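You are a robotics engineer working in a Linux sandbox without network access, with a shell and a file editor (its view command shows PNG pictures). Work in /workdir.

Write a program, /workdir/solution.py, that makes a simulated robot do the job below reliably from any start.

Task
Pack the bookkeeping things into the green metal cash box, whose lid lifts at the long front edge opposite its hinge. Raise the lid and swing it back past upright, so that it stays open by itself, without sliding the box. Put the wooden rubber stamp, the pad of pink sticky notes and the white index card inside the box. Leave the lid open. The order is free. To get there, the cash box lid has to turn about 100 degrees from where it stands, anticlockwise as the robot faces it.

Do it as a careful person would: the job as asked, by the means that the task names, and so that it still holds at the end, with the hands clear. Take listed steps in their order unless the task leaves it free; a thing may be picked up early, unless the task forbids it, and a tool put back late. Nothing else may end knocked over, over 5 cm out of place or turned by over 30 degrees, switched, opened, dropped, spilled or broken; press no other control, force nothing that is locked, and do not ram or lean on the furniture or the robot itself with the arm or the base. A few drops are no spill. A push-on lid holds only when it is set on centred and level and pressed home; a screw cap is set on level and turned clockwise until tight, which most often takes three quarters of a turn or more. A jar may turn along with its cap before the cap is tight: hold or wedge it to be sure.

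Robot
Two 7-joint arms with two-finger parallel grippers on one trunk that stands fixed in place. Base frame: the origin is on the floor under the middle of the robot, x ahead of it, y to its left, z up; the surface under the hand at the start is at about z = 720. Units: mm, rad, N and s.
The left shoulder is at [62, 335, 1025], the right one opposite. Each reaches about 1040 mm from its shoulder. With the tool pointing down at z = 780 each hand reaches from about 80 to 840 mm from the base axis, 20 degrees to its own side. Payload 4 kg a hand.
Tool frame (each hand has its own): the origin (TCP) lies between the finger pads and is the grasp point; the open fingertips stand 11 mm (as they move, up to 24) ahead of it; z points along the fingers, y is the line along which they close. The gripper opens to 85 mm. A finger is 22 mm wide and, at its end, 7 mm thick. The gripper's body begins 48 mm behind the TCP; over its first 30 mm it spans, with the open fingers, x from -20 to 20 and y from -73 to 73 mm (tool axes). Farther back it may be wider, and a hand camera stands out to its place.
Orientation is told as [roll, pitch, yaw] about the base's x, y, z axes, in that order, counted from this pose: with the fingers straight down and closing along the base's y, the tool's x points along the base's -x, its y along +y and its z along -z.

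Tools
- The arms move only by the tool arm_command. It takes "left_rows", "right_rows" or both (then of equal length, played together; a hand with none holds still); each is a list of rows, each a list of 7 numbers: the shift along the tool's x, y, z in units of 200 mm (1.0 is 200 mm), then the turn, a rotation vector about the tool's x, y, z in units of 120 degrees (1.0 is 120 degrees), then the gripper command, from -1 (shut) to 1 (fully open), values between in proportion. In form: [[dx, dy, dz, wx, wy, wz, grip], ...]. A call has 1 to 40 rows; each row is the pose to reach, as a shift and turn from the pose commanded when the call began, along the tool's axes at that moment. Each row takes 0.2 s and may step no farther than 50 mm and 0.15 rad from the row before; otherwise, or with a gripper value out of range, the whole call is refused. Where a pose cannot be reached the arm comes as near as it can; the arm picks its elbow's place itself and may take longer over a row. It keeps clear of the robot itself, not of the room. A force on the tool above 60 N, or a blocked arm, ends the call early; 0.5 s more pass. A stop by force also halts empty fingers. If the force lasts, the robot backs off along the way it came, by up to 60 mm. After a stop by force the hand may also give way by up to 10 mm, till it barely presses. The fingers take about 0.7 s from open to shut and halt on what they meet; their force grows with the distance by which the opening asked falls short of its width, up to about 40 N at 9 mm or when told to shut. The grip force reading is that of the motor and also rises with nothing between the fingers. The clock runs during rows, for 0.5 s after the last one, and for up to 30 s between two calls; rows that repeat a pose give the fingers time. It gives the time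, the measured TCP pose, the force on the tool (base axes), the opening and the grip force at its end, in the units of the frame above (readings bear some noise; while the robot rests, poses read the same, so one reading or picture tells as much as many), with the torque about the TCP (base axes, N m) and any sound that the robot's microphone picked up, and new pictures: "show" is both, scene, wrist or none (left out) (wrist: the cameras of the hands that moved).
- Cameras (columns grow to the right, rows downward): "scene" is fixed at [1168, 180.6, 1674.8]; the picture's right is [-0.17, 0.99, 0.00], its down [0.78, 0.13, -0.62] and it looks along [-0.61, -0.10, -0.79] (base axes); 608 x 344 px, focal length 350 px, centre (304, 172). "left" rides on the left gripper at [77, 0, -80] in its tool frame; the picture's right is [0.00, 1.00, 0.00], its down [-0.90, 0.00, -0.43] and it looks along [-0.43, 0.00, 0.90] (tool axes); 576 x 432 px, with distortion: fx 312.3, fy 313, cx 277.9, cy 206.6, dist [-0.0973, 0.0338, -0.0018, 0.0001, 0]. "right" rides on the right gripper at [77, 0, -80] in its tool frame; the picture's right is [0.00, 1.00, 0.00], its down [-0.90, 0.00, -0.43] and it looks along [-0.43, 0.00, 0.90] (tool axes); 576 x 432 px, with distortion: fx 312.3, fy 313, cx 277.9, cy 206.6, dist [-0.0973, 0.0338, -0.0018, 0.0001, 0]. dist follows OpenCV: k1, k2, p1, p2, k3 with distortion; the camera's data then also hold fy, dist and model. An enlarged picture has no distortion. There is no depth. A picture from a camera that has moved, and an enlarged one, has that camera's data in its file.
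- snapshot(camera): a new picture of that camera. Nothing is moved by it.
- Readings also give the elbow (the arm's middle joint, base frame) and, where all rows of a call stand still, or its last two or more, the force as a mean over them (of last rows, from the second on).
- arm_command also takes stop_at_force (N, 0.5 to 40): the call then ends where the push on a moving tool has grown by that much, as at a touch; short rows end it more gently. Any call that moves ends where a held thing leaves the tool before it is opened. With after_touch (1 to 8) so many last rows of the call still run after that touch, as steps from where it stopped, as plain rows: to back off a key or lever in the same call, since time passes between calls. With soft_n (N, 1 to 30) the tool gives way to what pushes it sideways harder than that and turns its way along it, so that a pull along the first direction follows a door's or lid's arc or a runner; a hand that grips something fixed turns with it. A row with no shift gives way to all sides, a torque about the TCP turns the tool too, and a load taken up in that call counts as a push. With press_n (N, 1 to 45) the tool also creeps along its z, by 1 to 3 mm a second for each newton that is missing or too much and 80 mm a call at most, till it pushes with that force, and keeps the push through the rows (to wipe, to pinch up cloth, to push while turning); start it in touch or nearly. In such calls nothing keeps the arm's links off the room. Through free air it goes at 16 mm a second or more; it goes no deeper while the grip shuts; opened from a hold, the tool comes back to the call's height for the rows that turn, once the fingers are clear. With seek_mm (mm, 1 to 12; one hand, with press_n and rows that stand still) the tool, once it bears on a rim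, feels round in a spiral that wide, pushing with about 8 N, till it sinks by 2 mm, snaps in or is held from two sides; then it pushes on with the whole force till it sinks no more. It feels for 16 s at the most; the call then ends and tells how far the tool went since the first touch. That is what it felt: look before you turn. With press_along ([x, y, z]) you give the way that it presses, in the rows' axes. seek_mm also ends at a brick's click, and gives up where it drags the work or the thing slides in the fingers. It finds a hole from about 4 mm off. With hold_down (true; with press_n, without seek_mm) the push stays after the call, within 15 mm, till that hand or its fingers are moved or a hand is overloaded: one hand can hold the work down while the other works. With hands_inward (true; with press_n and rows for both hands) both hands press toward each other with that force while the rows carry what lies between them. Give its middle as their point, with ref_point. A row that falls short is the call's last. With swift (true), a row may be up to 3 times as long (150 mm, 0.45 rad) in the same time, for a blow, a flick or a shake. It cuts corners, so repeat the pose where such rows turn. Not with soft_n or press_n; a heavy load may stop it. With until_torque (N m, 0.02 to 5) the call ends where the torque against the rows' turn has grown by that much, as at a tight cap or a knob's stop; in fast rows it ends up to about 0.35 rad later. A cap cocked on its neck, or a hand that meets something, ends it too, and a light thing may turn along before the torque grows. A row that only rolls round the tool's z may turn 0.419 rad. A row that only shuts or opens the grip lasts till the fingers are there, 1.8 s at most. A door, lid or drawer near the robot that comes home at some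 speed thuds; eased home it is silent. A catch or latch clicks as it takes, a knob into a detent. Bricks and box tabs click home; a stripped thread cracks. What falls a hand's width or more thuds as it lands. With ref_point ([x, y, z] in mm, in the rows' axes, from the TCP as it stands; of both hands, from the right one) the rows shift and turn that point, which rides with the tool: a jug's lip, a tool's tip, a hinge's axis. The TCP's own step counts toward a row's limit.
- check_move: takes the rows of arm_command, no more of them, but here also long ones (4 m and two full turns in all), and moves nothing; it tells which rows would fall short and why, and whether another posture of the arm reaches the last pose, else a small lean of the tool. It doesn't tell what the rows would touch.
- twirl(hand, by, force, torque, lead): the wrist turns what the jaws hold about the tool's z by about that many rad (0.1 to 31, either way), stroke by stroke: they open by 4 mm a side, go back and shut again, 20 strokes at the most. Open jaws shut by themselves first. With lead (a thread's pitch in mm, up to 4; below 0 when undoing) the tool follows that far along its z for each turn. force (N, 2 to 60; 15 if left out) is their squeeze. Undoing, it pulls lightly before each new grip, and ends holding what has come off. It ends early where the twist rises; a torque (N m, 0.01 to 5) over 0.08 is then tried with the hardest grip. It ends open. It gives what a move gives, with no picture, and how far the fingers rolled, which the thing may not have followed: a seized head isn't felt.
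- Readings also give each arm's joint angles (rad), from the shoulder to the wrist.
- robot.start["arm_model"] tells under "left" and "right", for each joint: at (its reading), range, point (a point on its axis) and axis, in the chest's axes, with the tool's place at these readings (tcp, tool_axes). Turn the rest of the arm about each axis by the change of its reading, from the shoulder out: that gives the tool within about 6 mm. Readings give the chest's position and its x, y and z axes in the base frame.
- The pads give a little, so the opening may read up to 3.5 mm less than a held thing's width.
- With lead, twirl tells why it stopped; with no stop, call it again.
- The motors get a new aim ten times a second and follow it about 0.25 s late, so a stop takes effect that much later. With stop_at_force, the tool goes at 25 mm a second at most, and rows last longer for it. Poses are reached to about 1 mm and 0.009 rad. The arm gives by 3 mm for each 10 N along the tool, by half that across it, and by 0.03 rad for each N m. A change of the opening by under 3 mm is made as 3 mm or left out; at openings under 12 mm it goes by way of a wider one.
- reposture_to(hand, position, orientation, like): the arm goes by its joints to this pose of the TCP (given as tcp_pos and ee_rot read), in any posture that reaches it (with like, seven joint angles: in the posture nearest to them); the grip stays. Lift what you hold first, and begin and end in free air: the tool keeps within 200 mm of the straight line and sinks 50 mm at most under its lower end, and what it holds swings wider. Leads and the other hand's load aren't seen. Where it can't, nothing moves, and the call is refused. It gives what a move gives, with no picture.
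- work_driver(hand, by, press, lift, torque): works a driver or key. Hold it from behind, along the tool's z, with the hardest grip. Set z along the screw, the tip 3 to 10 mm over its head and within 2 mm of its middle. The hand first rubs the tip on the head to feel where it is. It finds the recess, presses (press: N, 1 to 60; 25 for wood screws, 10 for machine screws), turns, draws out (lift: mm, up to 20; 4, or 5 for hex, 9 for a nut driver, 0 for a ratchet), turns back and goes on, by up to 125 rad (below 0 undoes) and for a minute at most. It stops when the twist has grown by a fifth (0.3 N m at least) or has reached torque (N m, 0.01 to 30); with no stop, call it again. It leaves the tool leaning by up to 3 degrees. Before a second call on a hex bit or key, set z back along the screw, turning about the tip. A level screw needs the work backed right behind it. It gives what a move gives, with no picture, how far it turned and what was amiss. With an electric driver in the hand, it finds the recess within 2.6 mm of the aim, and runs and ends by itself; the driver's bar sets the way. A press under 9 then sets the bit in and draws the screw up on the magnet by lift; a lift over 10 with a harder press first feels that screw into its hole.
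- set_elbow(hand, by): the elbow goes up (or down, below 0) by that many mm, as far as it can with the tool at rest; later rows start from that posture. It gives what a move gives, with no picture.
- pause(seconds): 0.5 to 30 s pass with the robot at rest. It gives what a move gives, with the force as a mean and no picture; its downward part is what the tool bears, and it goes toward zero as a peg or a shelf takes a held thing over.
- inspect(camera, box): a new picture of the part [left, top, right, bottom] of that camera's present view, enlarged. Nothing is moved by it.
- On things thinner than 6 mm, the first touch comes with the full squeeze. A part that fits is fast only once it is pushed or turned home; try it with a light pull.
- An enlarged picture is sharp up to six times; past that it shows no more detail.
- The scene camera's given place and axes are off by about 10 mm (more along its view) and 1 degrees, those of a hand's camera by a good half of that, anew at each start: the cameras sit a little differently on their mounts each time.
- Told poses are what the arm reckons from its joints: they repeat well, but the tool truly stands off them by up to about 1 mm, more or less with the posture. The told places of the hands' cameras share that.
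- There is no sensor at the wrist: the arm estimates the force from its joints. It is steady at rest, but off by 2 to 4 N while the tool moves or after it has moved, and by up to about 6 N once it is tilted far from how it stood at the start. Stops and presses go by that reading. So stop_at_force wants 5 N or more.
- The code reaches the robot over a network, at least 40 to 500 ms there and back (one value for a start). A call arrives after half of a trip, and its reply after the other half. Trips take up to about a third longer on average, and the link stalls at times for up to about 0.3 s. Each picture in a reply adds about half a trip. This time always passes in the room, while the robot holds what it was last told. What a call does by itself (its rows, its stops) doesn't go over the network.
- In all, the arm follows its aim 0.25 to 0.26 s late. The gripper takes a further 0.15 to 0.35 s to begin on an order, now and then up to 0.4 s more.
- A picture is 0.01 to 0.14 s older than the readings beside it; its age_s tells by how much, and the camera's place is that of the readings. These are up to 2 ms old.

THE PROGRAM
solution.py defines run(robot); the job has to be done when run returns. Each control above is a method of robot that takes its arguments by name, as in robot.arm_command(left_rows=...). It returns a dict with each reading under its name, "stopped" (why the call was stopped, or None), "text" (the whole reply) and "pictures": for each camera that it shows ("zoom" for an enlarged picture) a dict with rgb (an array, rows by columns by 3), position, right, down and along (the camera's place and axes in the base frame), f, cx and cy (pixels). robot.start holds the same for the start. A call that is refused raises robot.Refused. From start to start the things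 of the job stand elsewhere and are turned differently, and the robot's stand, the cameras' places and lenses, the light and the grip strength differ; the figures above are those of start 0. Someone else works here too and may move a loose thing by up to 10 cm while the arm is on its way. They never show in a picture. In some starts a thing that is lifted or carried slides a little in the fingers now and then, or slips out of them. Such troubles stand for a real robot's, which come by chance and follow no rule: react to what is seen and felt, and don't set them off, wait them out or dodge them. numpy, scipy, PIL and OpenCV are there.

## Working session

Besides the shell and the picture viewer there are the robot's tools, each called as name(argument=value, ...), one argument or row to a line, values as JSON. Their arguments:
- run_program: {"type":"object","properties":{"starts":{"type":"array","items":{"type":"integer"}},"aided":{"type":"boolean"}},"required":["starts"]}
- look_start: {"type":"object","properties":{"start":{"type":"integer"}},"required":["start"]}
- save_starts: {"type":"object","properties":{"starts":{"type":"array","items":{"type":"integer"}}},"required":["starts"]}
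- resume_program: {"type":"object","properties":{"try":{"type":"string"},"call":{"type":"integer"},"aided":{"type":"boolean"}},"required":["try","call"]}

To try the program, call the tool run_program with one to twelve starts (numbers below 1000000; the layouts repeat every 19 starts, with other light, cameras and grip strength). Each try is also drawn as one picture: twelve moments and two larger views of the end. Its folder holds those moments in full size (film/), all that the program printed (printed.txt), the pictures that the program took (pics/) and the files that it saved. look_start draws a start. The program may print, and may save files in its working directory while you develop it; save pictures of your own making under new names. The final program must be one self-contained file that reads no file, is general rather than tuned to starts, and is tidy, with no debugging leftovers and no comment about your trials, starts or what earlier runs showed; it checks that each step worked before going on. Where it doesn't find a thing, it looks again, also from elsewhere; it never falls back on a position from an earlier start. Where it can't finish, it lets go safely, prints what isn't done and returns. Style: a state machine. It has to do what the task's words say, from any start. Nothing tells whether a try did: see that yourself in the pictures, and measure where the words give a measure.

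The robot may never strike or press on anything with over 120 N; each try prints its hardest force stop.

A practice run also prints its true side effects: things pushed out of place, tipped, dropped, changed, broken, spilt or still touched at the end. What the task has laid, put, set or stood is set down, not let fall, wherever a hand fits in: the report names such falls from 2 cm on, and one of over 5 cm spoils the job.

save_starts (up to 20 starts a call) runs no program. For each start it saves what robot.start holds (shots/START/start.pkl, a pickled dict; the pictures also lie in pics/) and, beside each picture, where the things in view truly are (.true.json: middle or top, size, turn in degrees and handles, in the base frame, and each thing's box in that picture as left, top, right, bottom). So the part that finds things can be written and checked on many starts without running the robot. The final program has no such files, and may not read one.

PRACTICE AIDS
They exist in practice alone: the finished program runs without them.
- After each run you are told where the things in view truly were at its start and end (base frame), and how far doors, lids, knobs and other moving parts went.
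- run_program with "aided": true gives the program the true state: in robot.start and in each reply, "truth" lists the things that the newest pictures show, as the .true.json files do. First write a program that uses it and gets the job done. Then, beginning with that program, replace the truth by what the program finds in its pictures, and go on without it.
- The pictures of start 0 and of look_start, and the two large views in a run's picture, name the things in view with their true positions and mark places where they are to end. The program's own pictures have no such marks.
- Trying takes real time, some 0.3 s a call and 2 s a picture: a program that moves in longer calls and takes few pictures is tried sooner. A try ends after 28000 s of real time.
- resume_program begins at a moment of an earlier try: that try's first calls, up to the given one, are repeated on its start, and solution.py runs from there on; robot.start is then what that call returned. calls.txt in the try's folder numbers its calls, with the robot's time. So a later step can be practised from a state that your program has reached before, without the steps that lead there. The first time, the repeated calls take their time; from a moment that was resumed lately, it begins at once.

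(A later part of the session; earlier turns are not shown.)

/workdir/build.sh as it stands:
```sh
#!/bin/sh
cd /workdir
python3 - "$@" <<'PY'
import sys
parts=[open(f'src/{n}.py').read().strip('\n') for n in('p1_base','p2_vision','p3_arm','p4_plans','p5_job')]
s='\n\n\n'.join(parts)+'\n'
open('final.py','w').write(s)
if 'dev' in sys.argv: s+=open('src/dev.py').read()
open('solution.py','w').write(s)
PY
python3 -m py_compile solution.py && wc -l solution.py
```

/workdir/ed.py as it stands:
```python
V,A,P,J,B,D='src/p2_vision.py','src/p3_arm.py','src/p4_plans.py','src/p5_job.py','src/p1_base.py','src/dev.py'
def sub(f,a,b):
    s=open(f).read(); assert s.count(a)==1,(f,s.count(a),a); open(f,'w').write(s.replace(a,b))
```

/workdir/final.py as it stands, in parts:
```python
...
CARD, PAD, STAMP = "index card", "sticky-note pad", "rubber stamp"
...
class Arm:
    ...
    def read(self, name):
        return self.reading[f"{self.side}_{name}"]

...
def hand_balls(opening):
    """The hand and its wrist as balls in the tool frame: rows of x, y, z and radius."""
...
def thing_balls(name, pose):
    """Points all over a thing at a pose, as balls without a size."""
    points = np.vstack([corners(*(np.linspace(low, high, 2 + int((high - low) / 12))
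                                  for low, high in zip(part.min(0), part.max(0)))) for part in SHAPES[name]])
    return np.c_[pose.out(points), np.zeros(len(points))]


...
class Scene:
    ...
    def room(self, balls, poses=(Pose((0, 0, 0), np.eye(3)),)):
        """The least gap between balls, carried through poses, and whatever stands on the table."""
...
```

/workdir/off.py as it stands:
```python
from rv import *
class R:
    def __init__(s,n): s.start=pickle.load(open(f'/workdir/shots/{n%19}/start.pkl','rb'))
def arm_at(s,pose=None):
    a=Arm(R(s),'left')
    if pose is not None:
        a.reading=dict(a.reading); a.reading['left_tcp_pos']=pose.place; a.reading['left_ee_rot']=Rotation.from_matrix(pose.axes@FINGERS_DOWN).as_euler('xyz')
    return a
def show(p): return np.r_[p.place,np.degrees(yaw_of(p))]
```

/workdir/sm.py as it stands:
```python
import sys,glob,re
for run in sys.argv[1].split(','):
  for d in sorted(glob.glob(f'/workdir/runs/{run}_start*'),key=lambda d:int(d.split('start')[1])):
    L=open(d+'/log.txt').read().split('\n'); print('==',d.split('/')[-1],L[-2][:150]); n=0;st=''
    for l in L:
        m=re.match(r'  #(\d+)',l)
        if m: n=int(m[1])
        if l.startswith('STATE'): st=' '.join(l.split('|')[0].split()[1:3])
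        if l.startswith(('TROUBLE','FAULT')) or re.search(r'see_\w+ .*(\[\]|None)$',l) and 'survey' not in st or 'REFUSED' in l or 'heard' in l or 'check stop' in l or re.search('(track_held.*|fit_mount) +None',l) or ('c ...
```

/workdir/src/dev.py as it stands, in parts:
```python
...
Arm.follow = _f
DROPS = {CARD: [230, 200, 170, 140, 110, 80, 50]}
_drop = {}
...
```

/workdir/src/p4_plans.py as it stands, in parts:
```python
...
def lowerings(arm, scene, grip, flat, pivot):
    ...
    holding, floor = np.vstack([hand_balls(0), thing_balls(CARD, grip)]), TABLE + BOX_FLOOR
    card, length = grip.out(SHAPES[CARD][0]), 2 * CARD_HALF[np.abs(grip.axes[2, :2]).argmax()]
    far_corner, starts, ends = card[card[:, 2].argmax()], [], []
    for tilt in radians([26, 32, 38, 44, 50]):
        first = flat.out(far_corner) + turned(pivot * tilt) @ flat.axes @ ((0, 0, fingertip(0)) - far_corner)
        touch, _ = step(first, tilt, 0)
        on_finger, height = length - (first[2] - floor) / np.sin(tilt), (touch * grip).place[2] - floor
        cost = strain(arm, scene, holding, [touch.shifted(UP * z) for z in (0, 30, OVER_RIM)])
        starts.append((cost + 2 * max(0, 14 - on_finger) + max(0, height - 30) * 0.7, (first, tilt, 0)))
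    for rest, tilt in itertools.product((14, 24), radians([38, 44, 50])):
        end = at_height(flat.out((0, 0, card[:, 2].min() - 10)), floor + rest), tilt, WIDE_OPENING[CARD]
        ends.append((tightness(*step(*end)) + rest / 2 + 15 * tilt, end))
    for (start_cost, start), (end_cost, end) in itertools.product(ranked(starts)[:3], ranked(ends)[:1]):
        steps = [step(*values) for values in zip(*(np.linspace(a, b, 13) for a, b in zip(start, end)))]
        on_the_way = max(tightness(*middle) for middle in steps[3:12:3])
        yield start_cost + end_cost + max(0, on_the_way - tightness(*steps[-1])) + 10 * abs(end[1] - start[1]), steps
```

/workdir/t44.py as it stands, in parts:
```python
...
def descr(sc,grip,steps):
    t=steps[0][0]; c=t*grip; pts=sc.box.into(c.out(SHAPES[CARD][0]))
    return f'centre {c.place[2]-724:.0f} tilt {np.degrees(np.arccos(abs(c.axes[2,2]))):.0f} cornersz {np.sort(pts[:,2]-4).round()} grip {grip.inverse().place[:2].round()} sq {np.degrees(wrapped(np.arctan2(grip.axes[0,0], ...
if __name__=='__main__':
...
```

```bash
cd /workdir; python3 - <<'E'
from ed import *
sub(P,"max(0, height - 30) * 0.7","max(0, height - 30) ** 2 / 12")
s=open('t44.py').read().replace("""lastz {steps[-1][0].place[2]-724:.0f}'""","""lastz {steps[-1][0].place[2]-724:.0f} room {[round(sc.room(hand_balls(o),[p])) for p,o in steps[::3]]} cardroom {sc.room(thing_balls(CARD,grip),[t]):.0f}'""")
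open('t44.py','w').write(s)
E
time python3 t44.py 048,050
```

```text
048_start30152 58 centre 41 tilt 38 cornersz [ 3.  3. 81. 81.] grip [56.  1.] sq 2 lastz 60 room [27, 26, 27, 20, 11] cardroom 12
048_start30153 78 centre 40 tilt 32 cornersz [ 3. 30. 53. 80.] grip [34. 34.] sq 43 lastz 60 room [11, 11, 16, 14, 6] cardroom 12
048_start30154 58 centre 36 tilt 32 cornersz [ 3.  5. 70. 71.] grip [48.  1.] sq 2 lastz 60 room [9, 10, 15, 17, 11] cardroom 12
048_start30155 62 centre 39 tilt 32 cornersz [ 3. 11. 69. 77.] grip [ 50. -12.] sq -12 lastz 60 room [12, 12, 17, 19, 10] cardroom 10
048_start30156 58 centre 41 tilt 38 cornersz [ 3.  3. 81. 81.] grip [55.  3.] sq 2 lastz 60 room [27, 26, 26, 19, 11] cardroom 12
048_start30157 46 centre 30 tilt 44 cornersz [ 3.  6. 56. 59.] grip [41. 39.] sq 88 lastz 62 room [11, 11, 11, 10, 10] cardroom 11
048_start30158 68 centre 41 tilt 32 cornersz [ 3. 21. 63. 81.] grip [45. 24.] sq 27 lastz 60 room [15, 14, 18, 16, 9] cardroom 12
048_start30159 48 centre 28 tilt 44 cornersz [ 3.  3. 56. 56.] grip [47. 40.] sq -84 lastz 62 room [15, 16, 17, 16, 9] cardroom 12
048_start30160 78 centre 41 tilt 32 cornersz [ 3. 25. 59. 81.] grip [51. 33.] sq 34 lastz 60 room [16, 20, 22, 17, 11] cardroom 9
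048_start30161 57 centre 28 tilt 44 cornersz [ 3.  3. 56. 56.] grip [-38.  39.] sq -73 lastz 51 room [18, 15, 13, 10, 8] cardroom 8
048_start30162 46 centre 32 tilt 50 cornersz [ 3.  4. 61. 62.] grip [40. 39.] sq 89 lastz 62 room [14, 13, 12, 11, 10] cardroom 12
048_start30163 55 centre 28 tilt 44 cornersz [ 3.  3. 56. 56.] grip [-3. 50.] sq -89 lastz 62 room [42, 34, 25, 16, 10] cardroom 12
050_start140 74 centre 41 tilt 32 cornersz [ 3. 26. 59. 81.] grip [50. 33.] sq 34 lastz 60 room [16, 19, 22, 17, 11] cardroom 9
050_start141 94 centre 40 tilt 31 cornersz [ 4. 30. 53. 79.] grip [51. 47.] sq 42 lastz 60 room [10, 16, 19, 12, 5] cardroom 12
050_start142 82 centre 40 tilt 32 cornersz [ 3. 31. 51. 79.] grip [49. 40.] sq 45 lastz 60 room [12, 17, 18, 13, 9] cardroom 6
050_start143 43 centre 31 tilt 50 cornersz [ 3.  3. 61. 61.] grip [-35.  40.] sq -81 lastz 60 room [24, 22, 20, 17, 15] cardroom 12
050_start144 86 centre 31 tilt 50 cornersz [ 3.  3. 61. 61.] grip [11. 54.] sq 74 lastz 61 room [45, 33, 24, 17, 9] cardroom 5
050_start145 72 centre 41 tilt 32 cornersz [ 3. 24. 60. 81.] grip [44. 27.] sq 31 lastz 60 room [13, 13, 18, 15, 7] cardroom 12
050_start146 86 centre 31 tilt 50 cornersz [ 3.  3. 61. 61.] grip [19. 52.] sq 69 lastz 59 room [39, 31, 24, 16, 9] cardroom 10
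050_start147 37 centre 28 tilt 44 cornersz [ 3.  3. 56. 56.] grip [-48.  41.] sq 81 lastz 51 room [13, 15, 18, 19, 15] cardroom 12
050_start148 61 centre 38 tilt 32 cornersz [ 3. 11. 69. 76.] grip [ 50. -11.] sq -10 lastz 60 room [11, 12, 17, 18, 10] cardroom 10
050_start149 73 centre 41 tilt 31 cornersz [ 4. 25. 60. 81.] grip [43. 27.] sq 32 lastz 60 room [15, 18, 21, 17, 11] cardroom 9
050_start150 58 centre 28 tilt 44 cornersz [ 3.  3. 55. 56.] grip [ 4. 51.] sq 88 lastz 62 room [42, 38, 28, 20, 10] cardroom 11
050_start151 58 centre 41 tilt 38 cornersz [ 3.  3. 81. 81.] grip [57. -0.] sq 1 lastz 60 room [27, 27, 27, 20, 11] cardroom 12
real	0m7.262s
user	0m7.388s
sys	0m0.068s
```

```bash
cd /workdir; python3 - <<'E'
from ed import *
sub(D,"DROPS = {CARD: [230, 200, 170, 140, 110, 80, 50]}","DROPS = {}")
E
./build.sh dev
```

```text
1858 solution.py
```

run_program(
  starts=[152,153,154,155,156,157,158,159,160,161,162,163],
  aided=true,
)

```text
start 152: the program ran to its end; ended at 260 s after 158 calls; force stops 0; side effects: none; picture: runs/051_start152/film.png
truly, at the start (base frame, mm): cash box lid middle [518.0, -189.0, 796.0], turned to -0.0 degrees (shut 0.0, open 105.0); rubber stamp middle [726.0, 149.0, 759.0], turned -40.0 degrees; sticky notes middle [483.0, 151.0, 725.0], turned -131.0 degrees; index card middle [846.0, 315.0, 721.0], turned 91.0 degrees; cash box middle [520.0, -187.0, 746.0], turned -45.0 degrees
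truly, at the end (base frame, mm): cash box lid middle [612.0, -95.0, 854.0], turned to 105.0 degrees (shut 0.0, open 105.0); rubber stamp middle [434.0, -172.0, 763.0], turned -45.0 degrees; cash box top [520.0, -187.0, 724.0], turned -45.0 degrees; sticky notes middle [520.0, -159.0, 729.0], turned 135.0 degrees; index card middle [556.0, -221.0, 731.0], turned 56.0 degrees; cash box middle [520.0, -187.0, 746.0], turned -45.0 degrees
truly, parts that move: cash box lid turns from 0 (shut) to 105 (open) degrees: -0 at the start, -0 to 105 on the way, 105 at the end
The lid is open and all three things are in the box.

start 153: the program ran to its end; ended at 274 s after 150 calls; force stops 0; side effects: none; picture: runs/051_start153/film.png
truly, at the start (base frame, mm): cash box lid middle [483.0, -224.0, 796.0], turned to -0.0 degrees (shut 0.0, open 105.0); rubber stamp middle [594.0, -33.0, 759.0], turned -6.0 degrees; sticky notes middle [491.0, 153.0, 725.0], turned 40.0 degrees; index card middle [636.0, 152.0, 721.0], turned -52.0 degrees; cash box middle [484.0, -223.0, 746.0], turned -45.0 degrees
truly, at the end (base frame, mm): cash box lid middle [576.0, -131.0, 854.0], turned to 105.0 degrees (shut 0.0, open 105.0); rubber stamp middle [404.0, -202.0, 763.0], turned -45.0 degrees; cash box top [484.0, -223.0, 724.0], turned -45.0 degrees; sticky notes middle [484.0, -195.0, 729.0], turned -45.0 degrees; index card middle [504.0, -252.0, 733.0], turned -43.0 degrees; cash box middle [484.0, -223.0, 746.0], turned -45.0 degrees
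truly, parts that move: cash box lid turns from 0 (shut) to 105 (open) degrees: -0 at the start, -0 to 105 on the way, 105 at the end
The lid is open and all three things are in the box.

start 154: the program ran to its end; ended at 412 s after 259 calls; force stops 0; side effects: none; picture: runs/051_start154/film.png
truly, at the start (base frame, mm): cash box lid middle [518.0, -260.0, 796.0], turned to -0.0 degrees (shut 0.0, open 105.0); rubber stamp middle [572.0, -101.0, 759.0], turned -137.0 degrees; sticky notes middle [572.0, 151.0, 725.0], turned -73.0 degrees; index card middle [712.0, 271.0, 721.0], turned -43.0 degrees; cash box middle [520.0, -258.0, 746.0], turned -45.0 degrees
truly, at the end (base frame, mm): cash box lid middle [612.0, -166.0, 854.0], turned to 105.0 degrees (shut 0.0, open 105.0); rubber stamp middle [436.0, -241.0, 763.0], turned 131.0 degrees; cash box top [520.0, -258.0, 724.0], turned -45.0 degrees; sticky notes middle [512.0, -221.0, 729.0], turned 45.0 degrees; index card middle [548.0, -283.0, 731.0], turned -46.0 degrees; cash box middle [520.0, -258.0, 746.0], turned -45.0 degrees
truly, parts that move: cash box lid turns from 0 (shut) to 105 (open) degrees: -0 at the start, -0 to 105 on the way, 105 at the end
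set_down: stopped in row 17 (left hand): the held thing left the tool; the commanded pose is now the measured one
lay_card: stopped in row 9 (left hand): the held thing left the tool; the commanded pose is now the measured one
The lid is open and all three things are in the box.

start 155: the program ran to its end; ended at 290 s after 182 calls; force stops 0; side effects: none; picture: runs/051_start155/film.png
truly, at the start (base frame, mm): cash box lid middle [518.0, -189.0, 796.0], turned to -0.0 degrees (shut 0.0, open 105.0); rubber stamp middle [648.0, 11.0, 759.0], turned -39.0 degrees; sticky notes middle [421.0, 64.0, 725.0], turned 20.0 degrees; index card middle [751.0, 205.0, 721.0], turned 115.0 degrees
truly, at the end (base frame, mm): cash box lid middle [612.0, -96.0, 854.0], turned to 105.0 degrees (shut 0.0, open 105.0); rubber stamp middle [435.0, -175.0, 763.0], turned -44.0 degrees; cash box top [520.0, -187.0, 724.0], turned -45.0 degrees; sticky notes middle [520.0, -160.0, 729.0], turned -136.0 degrees; index card middle [550.0, -215.0, 732.0], turned 136.0 degrees; cash box middle [520.0, -187.0, 746.0], turned -45.0 degrees
truly, parts that move: cash box lid turns from 0 (shut) to 105 (open) degrees: -0 at the start, -0 to 105 on the way, 105 at the end
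set_down: stopped in row 10 (left hand): the held thing left the tool; the commanded pose is now the measured one
The lid is open and all three things are in the box.

start 156: the program ran to its end; ended at 316 s after 193 calls; force stops 0; side effects: none; picture: runs/051_start156/film.png
truly, at the start (base frame, mm): cash box lid middle [553.0, -154.0, 796.0], turned to -0.0 degrees (shut 0.0, open 105.0); rubber stamp middle [712.0, 234.0, 759.0], turned -169.0 degrees; sticky notes middle [549.0, 141.0, 725.0], turned 33.0 degrees; index card middle [841.0, 306.0, 721.0], turned -110.0 degrees; cash box middle [555.0, -152.0, 746.0], turned -45.0 degrees
truly, at the end (base frame, mm): cash box lid middle [647.0, -60.0, 854.0], turned to 105.0 degrees (shut 0.0, open 105.0); rubber stamp middle [471.0, -136.0, 763.0], turned 135.0 degrees; cash box top [555.0, -152.0, 724.0], turned -45.0 degrees; sticky notes middle [554.0, -122.0, 729.0], turned -45.0 degrees; index card middle [596.0, -190.0, 730.0], turned -126.0 degrees; cash box middle [555.0, -152.0, 746.0], turned -45.0 degrees
truly, parts that move: cash box lid turns from 0 (shut) to 105 (open) degrees: -0 at the start, -0 to 105 on the way, 105 at the end
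set_down: stopped in row 10 (left hand): the held thing left the tool; the commanded pose is now the measured one
The lid is open and all three things are in the box.

start 157: the program ran to its end; ended at 323 s after 206 calls; force stops 0; side effects: none; picture: runs/051_start157/film.png
truly, at the start (base frame, mm): cash box lid middle [518.0, -189.0, 796.0], turned to -0.0 degrees (shut 0.0, open 105.0); rubber stamp middle [567.0, 228.0, 759.0], turned -156.0 degrees; sticky notes middle [546.0, 7.0, 725.0], turned -95.0 degrees; index card middle [747.0, 331.0, 721.0], turned 102.0 degrees; cash box middle [520.0, -187.0, 746.0], turned -45.0 degrees
truly, at the end (base frame, mm): cash box lid middle [612.0, -95.0, 854.0], turned to 105.0 degrees (shut 0.0, open 105.0); rubber stamp middle [439.0, -172.0, 763.0], turned 135.0 degrees; cash box top [520.0, -187.0, 724.0], turned -45.0 degrees; sticky notes middle [523.0, -159.0, 729.0], turned 135.0 degrees; index card middle [540.0, -222.0, 733.0], turned 136.0 degrees; cash box middle [520.0, -187.0, 746.0], turned -45.0 degrees
truly, parts that move: cash box lid turns from 0 (shut) to 105 (open) degrees: -0 at the start, -0 to 105 on the way, 105 at the end
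grasp: the sticky-note pad is not where it was
lay_card: it found no way there; nothing moved
The lid is open and all three things are in the box.

start 158: the program ran to its end; ended at 268 s after 142 calls; force stops 0; side effects: none; picture: runs/051_start158/film.png
truly, at the start (base frame, mm): cash box lid middle [553.0, -224.0, 796.0], turned to -0.0 degrees (shut 0.0, open 105.0); rubber stamp middle [713.0, 42.0, 759.0], turned -161.0 degrees; sticky notes middle [590.0, 184.0, 725.0], turned -171.0 degrees; index card middle [738.0, 298.0, 721.0], turned 64.0 degrees; cash box middle [555.0, -223.0, 746.0], turned -45.0 degrees
truly, at the end (base frame, mm): cash box lid middle [647.0, -131.0, 854.0], turned to 105.0 degrees (shut 0.0, open 105.0); rubber stamp middle [476.0, -199.0, 763.0], turned 134.0 degrees; cash box top [555.0, -223.0, 724.0], turned -45.0 degrees; sticky notes middle [548.0, -186.0, 729.0], turned 45.0 degrees; index card middle [602.0, -272.0, 725.0], turned 43.0 degrees; cash box middle [555.0, -223.0, 746.0], turned -45.0 degrees
truly, parts that move: cash box lid turns from 0 (shut) to 105 (open) degrees: -0 at the start, -0 to 105 on the way, 105 at the end
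The lid is open and all three things are in the box.

start 159: the program ran to its end; ended at 248 s after 141 calls; force stops 0; side effects: none; picture: runs/051_start159/film.png
truly, at the start (base frame, mm): cash box lid middle [483.0, -224.0, 796.0], turned to -0.0 degrees (shut 0.0, open 105.0); rubber stamp middle [705.0, 115.0, 759.0], turned 29.0 degrees; sticky notes middle [468.0, 82.0, 725.0], turned -115.0 degrees; index card middle [610.0, 253.0, 721.0], turned -110.0 degrees; cash box middle [484.0, -223.0, 746.0], turned -45.0 degrees
truly, at the end (base frame, mm): cash box lid middle [576.0, -131.0, 854.0], turned to 105.0 degrees (shut 0.0, open 105.0); rubber stamp middle [399.0, -208.0, 763.0], turned -45.0 degrees; cash box top [484.0, -223.0, 724.0], turned -45.0 degrees; sticky notes middle [484.0, -194.0, 729.0], turned 135.0 degrees; index card middle [512.0, -255.0, 732.0], turned -114.0 degrees; cash box middle [484.0, -223.0, 746.0], turned -45.0 degrees
truly, parts that move: cash box lid turns from 0 (shut) to 105 (open) degrees: -0 at the start, -0 to 105 on the way, 105 at the end
The lid is open and all three things are in the box.

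start 160: the program ran to its end; ended at 327 s after 182 calls; force stops 0; side effects: none; picture: runs/051_start160/film.png
truly, at the start (base frame, mm): cash box lid middle [518.0, -189.0, 796.0], turned to -0.0 degrees (shut 0.0, open 105.0); rubber stamp middle [658.0, 146.0, 759.0], turned -121.0 degrees; sticky notes middle [561.0, 194.0, 725.0], turned 112.0 degrees; index card middle [763.0, 353.0, 721.0], turned -150.0 degrees; cash box middle [520.0, -187.0, 746.0], turned -45.0 degrees
truly, at the end (base frame, mm): cash box lid middle [612.0, -96.0, 854.0], turned to 105.0 degrees (shut 0.0, open 105.0); rubber stamp middle [442.0, -135.0, 763.0], turned -135.0 degrees; cash box top [520.0, -187.0, 724.0], turned -45.0 degrees; sticky notes middle [519.0, -157.0, 729.0], turned -136.0 degrees; index card middle [557.0, -234.0, 725.0], turned -141.0 degrees; cash box middle [520.0, -187.0, 746.0], turned -45.0 degrees
truly, parts that move: cash box lid turns from 0 (shut) to 105 (open) degrees: -0 at the start, -0 to 105 on the way, 105 at the end
set_down: stopped in row 18 (left hand): the held thing left the tool; the commanded pose is now the measured one
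The lid is open and all three things are in the box.

start 161: the program ran to its end; ended at 261 s after 176 calls; force stops 0; side effects: none; picture: runs/051_start161/film.png
truly, at the start (base frame, mm): cash box lid middle [518.0, -189.0, 796.0], turned to -0.0 degrees (shut 0.0, open 105.0); rubber stamp middle [647.0, 61.0, 759.0], turned 34.0 degrees; sticky notes middle [348.0, 1.0, 725.0], turned -117.0 degrees; index card middle [728.0, 334.0, 721.0], turned -111.0 degrees; cash box middle [520.0, -187.0, 746.0], turned -45.0 degrees
truly, at the end (base frame, mm): cash box lid middle [612.0, -96.0, 854.0], turned to 105.0 degrees (shut 0.0, open 105.0); rubber stamp middle [440.0, -136.0, 763.0], turned 45.0 degrees; cash box top [520.0, -188.0, 724.0], turned -45.0 degrees; sticky notes middle [519.0, -159.0, 729.0], turned -135.0 degrees; index card middle [568.0, -234.0, 725.0], turned -137.0 degrees; cash box middle [520.0, -188.0, 746.0], turned -45.0 degrees
truly, parts that move: cash box lid turns from 0 (shut) to 105 (open) degrees: -0 at the start, -0 to 105 on the way, 105 at the end
set_down: stopped in row 7 (left hand): the held thing left the tool; the commanded pose is now the measured one
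The lid is open and all three things are in the box.

start 162: the program ran to its end; ended at 425 s after 223 calls; force stops 0; side effects: none; picture: runs/051_start162/film.png
truly, at the start (base frame, mm): cash box lid middle [518.0, -189.0, 796.0], turned to -0.0 degrees (shut 0.0, open 105.0); rubber stamp middle [630.0, 12.0, 759.0], turned 143.0 degrees; sticky notes middle [637.0, 169.0, 725.0], turned 61.0 degrees; index card middle [704.0, 329.0, 721.0], turned 38.0 degrees; cash box middle [520.0, -187.0, 746.0], turned -45.0 degrees
truly, at the end (base frame, mm): cash box lid middle [612.0, -96.0, 854.0], turned to 105.0 degrees (shut 0.0, open 105.0); rubber stamp middle [434.0, -171.0, 763.0], turned 135.0 degrees; cash box top [520.0, -187.0, 724.0], turned -45.0 degrees; sticky notes middle [519.0, -157.0, 729.0], turned -45.0 degrees; index card middle [540.0, -203.0, 734.0], turned 98.0 degrees; cash box middle [520.0, -187.0, 746.0], turned -45.0 degrees
truly, parts that move: cash box lid turns from 0 (shut) to 105 (open) degrees: -0 at the start, -0 to 105 on the way, 105 at the end
lay_card: the index card has slipped out
The lid is open and all three things are in the box.

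start 163: the program ran to its end; ended at 367 s after 214 calls; force stops 0; side effects: none; picture: runs/051_start163/film.png
truly, at the start (base frame, mm): cash box lid middle [518.0, -189.0, 796.0], turned to -0.0 degrees (shut 0.0, open 105.0); rubber stamp middle [564.0, -46.0, 759.0], turned 78.0 degrees; sticky notes middle [414.0, 23.0, 725.0], turned 106.0 degrees; index card middle [647.0, 228.0, 721.0], turned -153.0 degrees; cash box middle [520.0, -187.0, 746.0], turned -45.0 degrees
truly, at the end (base frame, mm): cash box lid middle [612.0, -96.0, 854.0], turned to 105.0 degrees (shut 0.0, open 105.0); rubber stamp middle [434.0, -174.0, 763.0], turned 129.0 degrees; cash box top [520.0, -188.0, 724.0], turned -45.0 degrees; sticky notes middle [521.0, -159.0, 729.0], turned -45.0 degrees; index card middle [564.0, -238.0, 725.0], turned -136.0 degrees; cash box middle [520.0, -188.0, 746.0], turned -45.0 degrees
truly, parts that move: cash box lid turns from 0 (shut) to 105 (open) degrees: -0 at the start, -0 to 105 on the way, 105 at the end
set_down: stopped in row 10 (left hand): the held thing left the tool; the commanded pose is now the measured one
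The lid is open and all three things are in the box.
```

```bash
cd /workdir; python3 sm.py 051; awk '/STATE lay_card/{n++} n>=1' runs/051_start157/log.txt | head -34 | cut -c1-250; for d in runs/051_start*; do grep -A4 "track_held index" $d/log.txt | grep "n=13" | cut -c1-170; done
```

```text
== 051_start152 END cpu 27.550689942 {'box': 1, 'survey': 1, 'lid': 1, 'sticky-note pad': 1, 'index card': 1, 'rubber stamp': 1, 'review': 1}
   68 locate index |  see_table_edge None
== 051_start153 END cpu 28.344595934 {'box': 1, 'survey': 1, 'lid': 1, 'sticky-note pad': 1, 'index card': 1, 'rubber stamp': 1, 'review': 1}
== 051_start154 END cpu 48.620044226 {'box': 1, 'survey': 1, ('park', 'rubber stamp'): 1, 'lid': 1, 'sticky-note pad': 2, 'recover': 2, 'index card': 2, 'rubber stamp
   92 set_down sticky-note | TROUBLE set_down stopped in row 17 (left hand): the held thing left the tool; the commanded pose is now the measured one
   168 lay_card index | TROUBLE lay_card stopped in row 9 (left hand): the held thing left the tool; the commanded pose is now the measured one
== 051_start155 END cpu 30.154859398 {'box': 1, 'survey': 1, 'lid': 1, 'sticky-note pad': 2, 'recover': 1, 'index card': 1, 'rubber stamp': 1, 'review': 1}
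   52 set_down sticky-note | TROUBLE set_down stopped in row 10 (left hand): the held thing left the tool; the commanded pose is now the measured one
   94 locate index |  see_table_edge None
== 051_start156 END cpu 35.673285001 {'box': 1, 'survey': 1, 'lid': 1, 'sticky-note pad': 2, 'recover': 1, 'index card': 1, 'rubber stamp': 1, 'review': 1}
   37 locate sticky-note |  see_solid sticky-note pad []
   43 grasp sticky-note |  see_solid sticky-note pad []
   51 set_down sticky-note | TROUBLE set_down stopped in row 10 (left hand): the held thing left the tool; the commanded pose is now the measured one
== 051_start157 END cpu 32.611739017 {'box': 1, 'survey': 1, ('park', 'sticky-note pad'): 2, ('find anew', 'sticky-note pad'): 1, 'recover': 2, 'lid': 1, 'sticky-note
   39 grasp sticky-note | TROUBLE grasp the sticky-note pad is not where it was
   165 lay_card index |  #165 reposture_to REFUSED it found no way there; nothing moved
== 051_start158 END cpu 27.946824983 {'box': 1, 'survey': 1, 'lid': 1, 'sticky-note pad': 1, 'index card': 1, 'rubber stamp': 1, 'review': 1}
== 051_start159 END cpu 28.738950204 {'box': 1, 'survey': 1, 'lid': 1, 'sticky-note pad': 1, 'index card': 1, 'rubber stamp': 1, 'review': 1}
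   106 check index |  see_sheet index card []
== 051_start160 END cpu 34.824554448 {'box': 1, 'survey': 1, 'lid': 1, 'sticky-note pad': 2, 'recover': 1, 'index card': 1, 'rubber stamp': 1, 'review': 1}
   51 set_down sticky-note | TROUBLE set_down stopped in row 18 (left hand): the held thing left the tool; the commanded pose is now the measured one
== 051_start161 END cpu 39.578014198 {'box': 1, 'survey': 1, 'lid': 1, 'sticky-note pad': 1, 'index card': 1, 'rubber stamp': 2, 'recover': 1, 'review': 1}
   131 set_down rubber | TROUBLE set_down stopped in row 7 (left hand): the held thing left the tool; the commanded pose is now the measured one
== 051_start162 END cpu 44.397870819 {'box': 1, 'survey': 1, ('park', 'rubber stamp'): 1, 'lid': 1, 'sticky-note pad': 1, 'index card': 2, 'recover': 1, 'rubber stamp
   127 lay_card index | TROUBLE lay_card the index card has slipped out
   156 pinch_card index |  #156 check stop left hand would fall short: row 1, 2, 3 (row 1: joint 4 at its end (1 is at the shoulder); short by 369.0 mm and 
   157 pinch_card index |  #157 check stop left hand would fall short: row 1, 2, 3 (row 1: joint 4 at its end (1 is at the shoulder); short by 366.0 mm and 
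   158 pinch_card index |  #158 check stop left hand would fall short: row 1, 2, 3 (row 1: joint 4 at its end (1 is at the shoulder); short by 375.0 mm and 
   159 pinch_card index |  #159 check stop left hand would fall short: row 1, 2, 3 (row 1: joint 4 at its end (1 is at the shoulder); short by 394.0 mm and 
   160 pinch_card index |  #160 check stop left hand would fall short: row 1, 2, 3 (row 1: joint 4 at its end (1 is at the shoulder); short by 414.0 mm and 
   161 pinch_card index |  #161 check stop left hand would fall short: row 2 (row 2: the arm would meet the robot's body; short by 33.0 mm and 0.0 rad; anot
== 051_start163 END cpu 33.857731533 {'box': 1, 'survey': 1, ('park', 'rubber stamp'): 1, 'lid': 1, 'sticky-note pad': 2, 'recover': 1, 'index card': 1, 'rubber stamp
   88 set_down sticky-note | TROUBLE set_down stopped in row 10 (left hand): the held thing left the tool; the commanded pose is now the measured one
STATE lay_card index card | box [ 520.8 -186.6  720.    45. ] 105.0 edge [682.3 393.8 720.  135. ] {'rubber': array([564.5, 226. , 720. ,  26.3]), 'sticky': array([ 520.1, -159.7,  724. ,   44.7]), 'index ': array([693.7, 382.3, 720. , 102.5])}
      carry index card len 553 z 61.0 101.0 77.0 inside 72.0 twist [-145. -120.] cpu 0.1
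  #152 arm_ l n=21 t 234.9 [370.5, -37.3, 843.0] F [-1.7, -1.2, 1.2] w 2.4 27.7 q [1.69, 0.66, 0.79, 2.11, -0.17, 0.18, 1.15]  
  #153 arm_ l n=1 t 235.8 [372.7, -38.1, 841.7] F [-1.2, 0.0, 0.1] w 2.4 27.7 q [1.68, 0.66, 0.78, 2.11, -0.17, 0.18, 1.15]  
  #154 snap right [('cash box l', [612.0, -95.0, 854.0], 105.0, None), ('rubber sta', [567.0, 228.0, 759.0], -156.0, 0), ('sticky not', [523.0, -159.0, 729.0], 135.0, 0), ('index card', [400.0, -44.0, 796.0], 124.0, 61), ('cash box', [520.0, -187.0, 
      track_box  (0.99, array([ 520.7, -184. ,  720. ,   44.8]), 105.0)
      carry index card len 290 z 76.0 143.0 113.0 inside 110.0 twist [-120. -115.] cpu 1.3
  #156 arm_ l n=12 t 245.6 [517.7, -198.9, 860.3] F [-2.5, -0.4, 2.7] w 2.4 28.1 q [0.81, 0.92, -0.43, 1.76, 2.15, 0.9, -0.83]  
  #157 snap right [('cash box l', [612.0, -95.0, 854.0], 105.0, None), ('rubber sta', [567.0, 228.0, 759.0], -156.0, 0), ('sticky not', [523.0, -159.0, 729.0], 135.0, 0), ('index card', [559.0, -219.0, 833.0], 129.0, 32), ('cash box', [520.0, -187.0,
      track_held index card [-4.8 -0.   2.   1.3]
  #158 arm_ l n=1 t 247.3 [513.3, -201.7, 862.4] F [0.0, -0.7, 0.5] w 2.4 27.8 q [0.82, 0.92, -0.43, 1.76, 2.14, 0.91, -0.83]  
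  #159 arm_ l n=14 stop_at t 250.9 [515.4, -201.7, 794.9] F [-1.0, 0.1, 0.8] w 2.4 27.6 q [0.83, 1.07, -0.41, 1.74, 2.26, 0.98, -0.96]  
  #160 arm_ l n=13 t 254.2 [485.0, -188.7, 784.0] F [-1.1, 0.0, 2.2] w 70.3 0.1 q [0.78, 0.97, -0.46, 1.66, 1.79, 0.69, -0.51]  
  #161 arm_ l n=4 t 255.7 [470.6, -181.3, 813.5] F [-1.7, 0.6, 0.7] w 70.3 0.0 q [0.78, 0.9, -0.48, 1.71, 1.73, 0.7, -0.48]  
  #162 arm_ l n=4 t 257.2 [471.0, -182.4, 879.8] F [-0.4, 1.2, -0.4] w 70.3 0.0 q [0.74, 0.78, -0.54, 1.67, 1.5, 0.73, -0.23]  
  #164 arm_ l n=25 t 263.1 [600.0, 265.6, 1004.7] F [-1.7, -0.4, 1.7] w 85.2 0.0 q [-0.9, 0.56, -1.23, 1.92, 0.82, 0.41, 1.26]  
  #165 reposture_to REFUSED it found no way there; nothing moved
STATE recover index card | box [ 520.8 -186.6  720.    45. ] 105.0 edge [682.3 393.8 720.  135. ] {'rubber': array([564.5, 226. , 720. ,  26.3]), 'sticky': array([ 520.1, -159.7,  724. ,   44.7]), 'index ': array([ 557.6, -218.5,  724. ,   45. ])}
  #166 paus l n=0 t 265.0 [600.0, 265.6, 1004.7] F [-1.8, -0.6, 1.7] w 85.2 0.1 q [-0.9, 0.56, -1.23, 1.92, 0.82, 0.41, 1.26]  
  #167 repo l n=0 t 269.6 [500.2, 264.8, 1004.3] F [-0.1, 1.5, -2.3] w 85.2 0.1 q [0.3, 0.36, 0.22, 1.56, -0.08, 1.23, 1.5]  
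  #168 snap right [('cash box l', [612.0, -95.0, 854.0], 105.0, None), ('rubber sta', [567.0, 228.0, 759.0], -156.0, 0), ('sticky not', [523.0, -159.0, 729.0], 135.0, 0), ('index card', [540.0, -222.0, 733.0], 136.0, 8), ('cash box', [520.0, -187.0, 
      track_box  (0.99, array([ 520.8, -184.1,  720. ,   44.9]), 105.0)
STATE locate rubber stamp | box [ 520.8 -186.6  720.    45. ] 105.0 edge [682.3 393.8 720.  135. ] {'rubber': array([564.5, 226. , 720. ,  26.3]), 'sticky': array([ 520.1, -159.7,  724. ,   44.7]), 'index ': array([ 557.6, -218.5,  724. ,   45. ])}
  #170 arm_ l n=12 t 273.4 [512.6, 238.7, 879.1] F [0.1, 1.7, 0.4] w 85.2 0.0 q [0.43, 0.38, 0.31, 2.15, -0.56, 0.25, 0.56]  
  #171 arm_ l n=1 t 274.4 [512.4, 236.6, 878.1] F [-1.0, 1.7, -0.2] w 85.2 0.0 q [0.43, 0.38, 0.3, 2.15, -0.56, 0.25, 0.56]  
  #172 snap left [('cash box l', [612.0, -95.0, 854.0], 105.0, None), ('rubber sta', [567.0, 228.0, 759.0], -156.0, 0), ('sticky not', [523.0, -159.0, 729.0], 135.0, 0), ('index card', [540.0, -222.0, 733.0], 136.0, 8), ('cash box', [520.0, -187.0, 7
      see_solid rubber stamp [(0.95, array([566. , 227. , 720. ,  24.4]), 1.0)]
STATE grasp rubber stamp | box [ 520.8 -186.6  720.    45. ] 105.0 edge [682.3 393.8 720.  135. ] {'sticky': array([ 520.1, -159.7,  724. ,   44.7]), 'index ': array([ 557.6, -218.5,  724. ,   45. ]), 'rubber': array([566. , 227. , 720. ,  24.4])}
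  #174 arm_ l n=9 t 281.2 [566.2, 226.8, 879.0] F [0.0, 1.0, -1.7] w 85.2 0.1 q [0.33, 0.64, 0.2, 1.52, -0.14, 0.99, 1.1]  
  #175 arm_ l n=1 t 282.1 [566.0, 226.8, 877.9] F [-1.4, 0.7, -0.4] w 85.2 0.1 q [0.32, 0.65, 0.2, 1.51, -0.15, 0.99, 1.1]  
  #176 snap left [('cash box l', [612.0, -95.0, 854.0], 105.0, None), ('rubber sta', [567.0, 228.0, 759.0], -156.0, 0), ('sticky not', [523.0, -159.0, 729.0], 135.0, 0), ('index card', [540.0, -222.0, 733.0], 136.0, 8), ('cash box', [520.0, -187.0, 7
      see_solid rubber stamp [(0.96, array([566.1, 225.8, 720. ,  24.1]), 1.0)]
  #178 arm_ l n=2 t 284.4 [565.6, 226.0, 832.8] F [0.3, -2.2, -1.4] w 85.2 0.1 q [0.33, 0.72, 0.21, 1.56, -0.18, 0.89, 1.12]  
  #179 snap left [('cash box l', [612.0, -95.0, 854.0], 105.0, None), ('rubber sta', [567.0, 228.0, 759.0], -156.0, 0), ('sticky not', [523.0, -159.0, 729.0], 135.0, 0), ('index card', [540.0, -222.0, 733.0], 136.0, 8), ('cash box', [520.0, -187.0, 7
  #113 arm_ l n=13 t 186.3 [544.1, -164.9, 786.0] F [-1.2, -1.7, 1.0] w 69.9 0.2 q [0.61, 0.97, -0.23, 1.85, -0.07, -0.59, 1.68]  
  #106 arm_ l n=13 t 199.6 [462.0, -214.9, 783.8] F [0.3, -1.2, 0.9] w 69.9 0.0 q [1.32, 0.92, 0.42, 1.72, 0.02, -0.1, 1.03]  
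  #215 arm_ l n=13 t 336.6 [510.7, -235.1, 784.5] F [-0.6, -2.1, -1.9] w 70.8 0.0 q [0.87, 0.93, -0.04, 1.57, -0.09, -0.06, 1.7]  
  #139 arm_ l n=13 t 221.2 [509.3, -173.1, 784.2] F [-1.8, 1.5, 0.7] w 70.0 0.0 q [1.0, 0.88, 0.23, 1.76, 0.52, -0.21, 0.86]  
  #148 arm_ l n=13 t 240.4 [583.3, -129.4, 787.0] F [-2.0, -0.9, -2.4] w 70.1 0.0 q [0.98, 1.0, 0.49, 1.84, 0.54, -0.71, 0.75]  
  #160 arm_ l n=13 t 254.2 [485.0, -188.7, 784.0] F [-1.1, 0.0, 2.2] w 70.3 0.1 q [0.78, 0.97, -0.46, 1.66, 1.79, 0.69, -0.51]  
  #100 arm_ l n=13 t 189.8 [596.0, -204.6, 786.7] F [1.5, -1.2, -1.4] w 70.5 0.1 q [0.82, 1.01, -0.03, 1.6, -0.34, -0.4, 1.87]  
  #96 arm_ l n=13 t 170.9 [485.6, -196.3, 782.8] F [-1.0, 1.8, 1.6] w 70.0 0.1 q [0.79, 0.91, -0.08, 1.83, 0.15, -0.41, 1.09]  
  #138 arm_ l n=13 t 243.3 [488.1, -229.8, 775.7] F [0.3, -1.2, -1.2] w 70.3 0.1 q [1.31, 1.0, 0.48, 1.73, 0.2, -0.31, 1.04]  
  #105 arm_ l n=13 t 159.0 [572.4, -180.7, 784.1] F [-2.0, -1.4, 0.9] w 70.3 0.0 q [0.76, 0.94, -0.04, 1.57, -0.17, -0.06, 1.77]  
  #178 arm_ l n=13 t 342.2 [472.2, -194.6, 784.8] F [0.0, 0.4, -0.3] w 70.7 0.0 q [1.28, 0.9, 0.39, 1.76, -0.15, -0.11, 1.21]  
  #171 arm_ l n=13 t 286.8 [501.5, -232.0, 785.4] F [-3.0, -0.8, -1.2] w 70.4 0.1 q [1.2, 0.96, 0.36, 1.7, 0.15, -0.28, 1.15]  
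```

```bash
cd /workdir; python3 - <<'E'
from ed import *
sub(D,"DROPS = {}","DROPS = {CARD: [230, 200, 170, 140, 70, 60, 50]}")
E
./build.sh dev
```

```text
1858 solution.py
```

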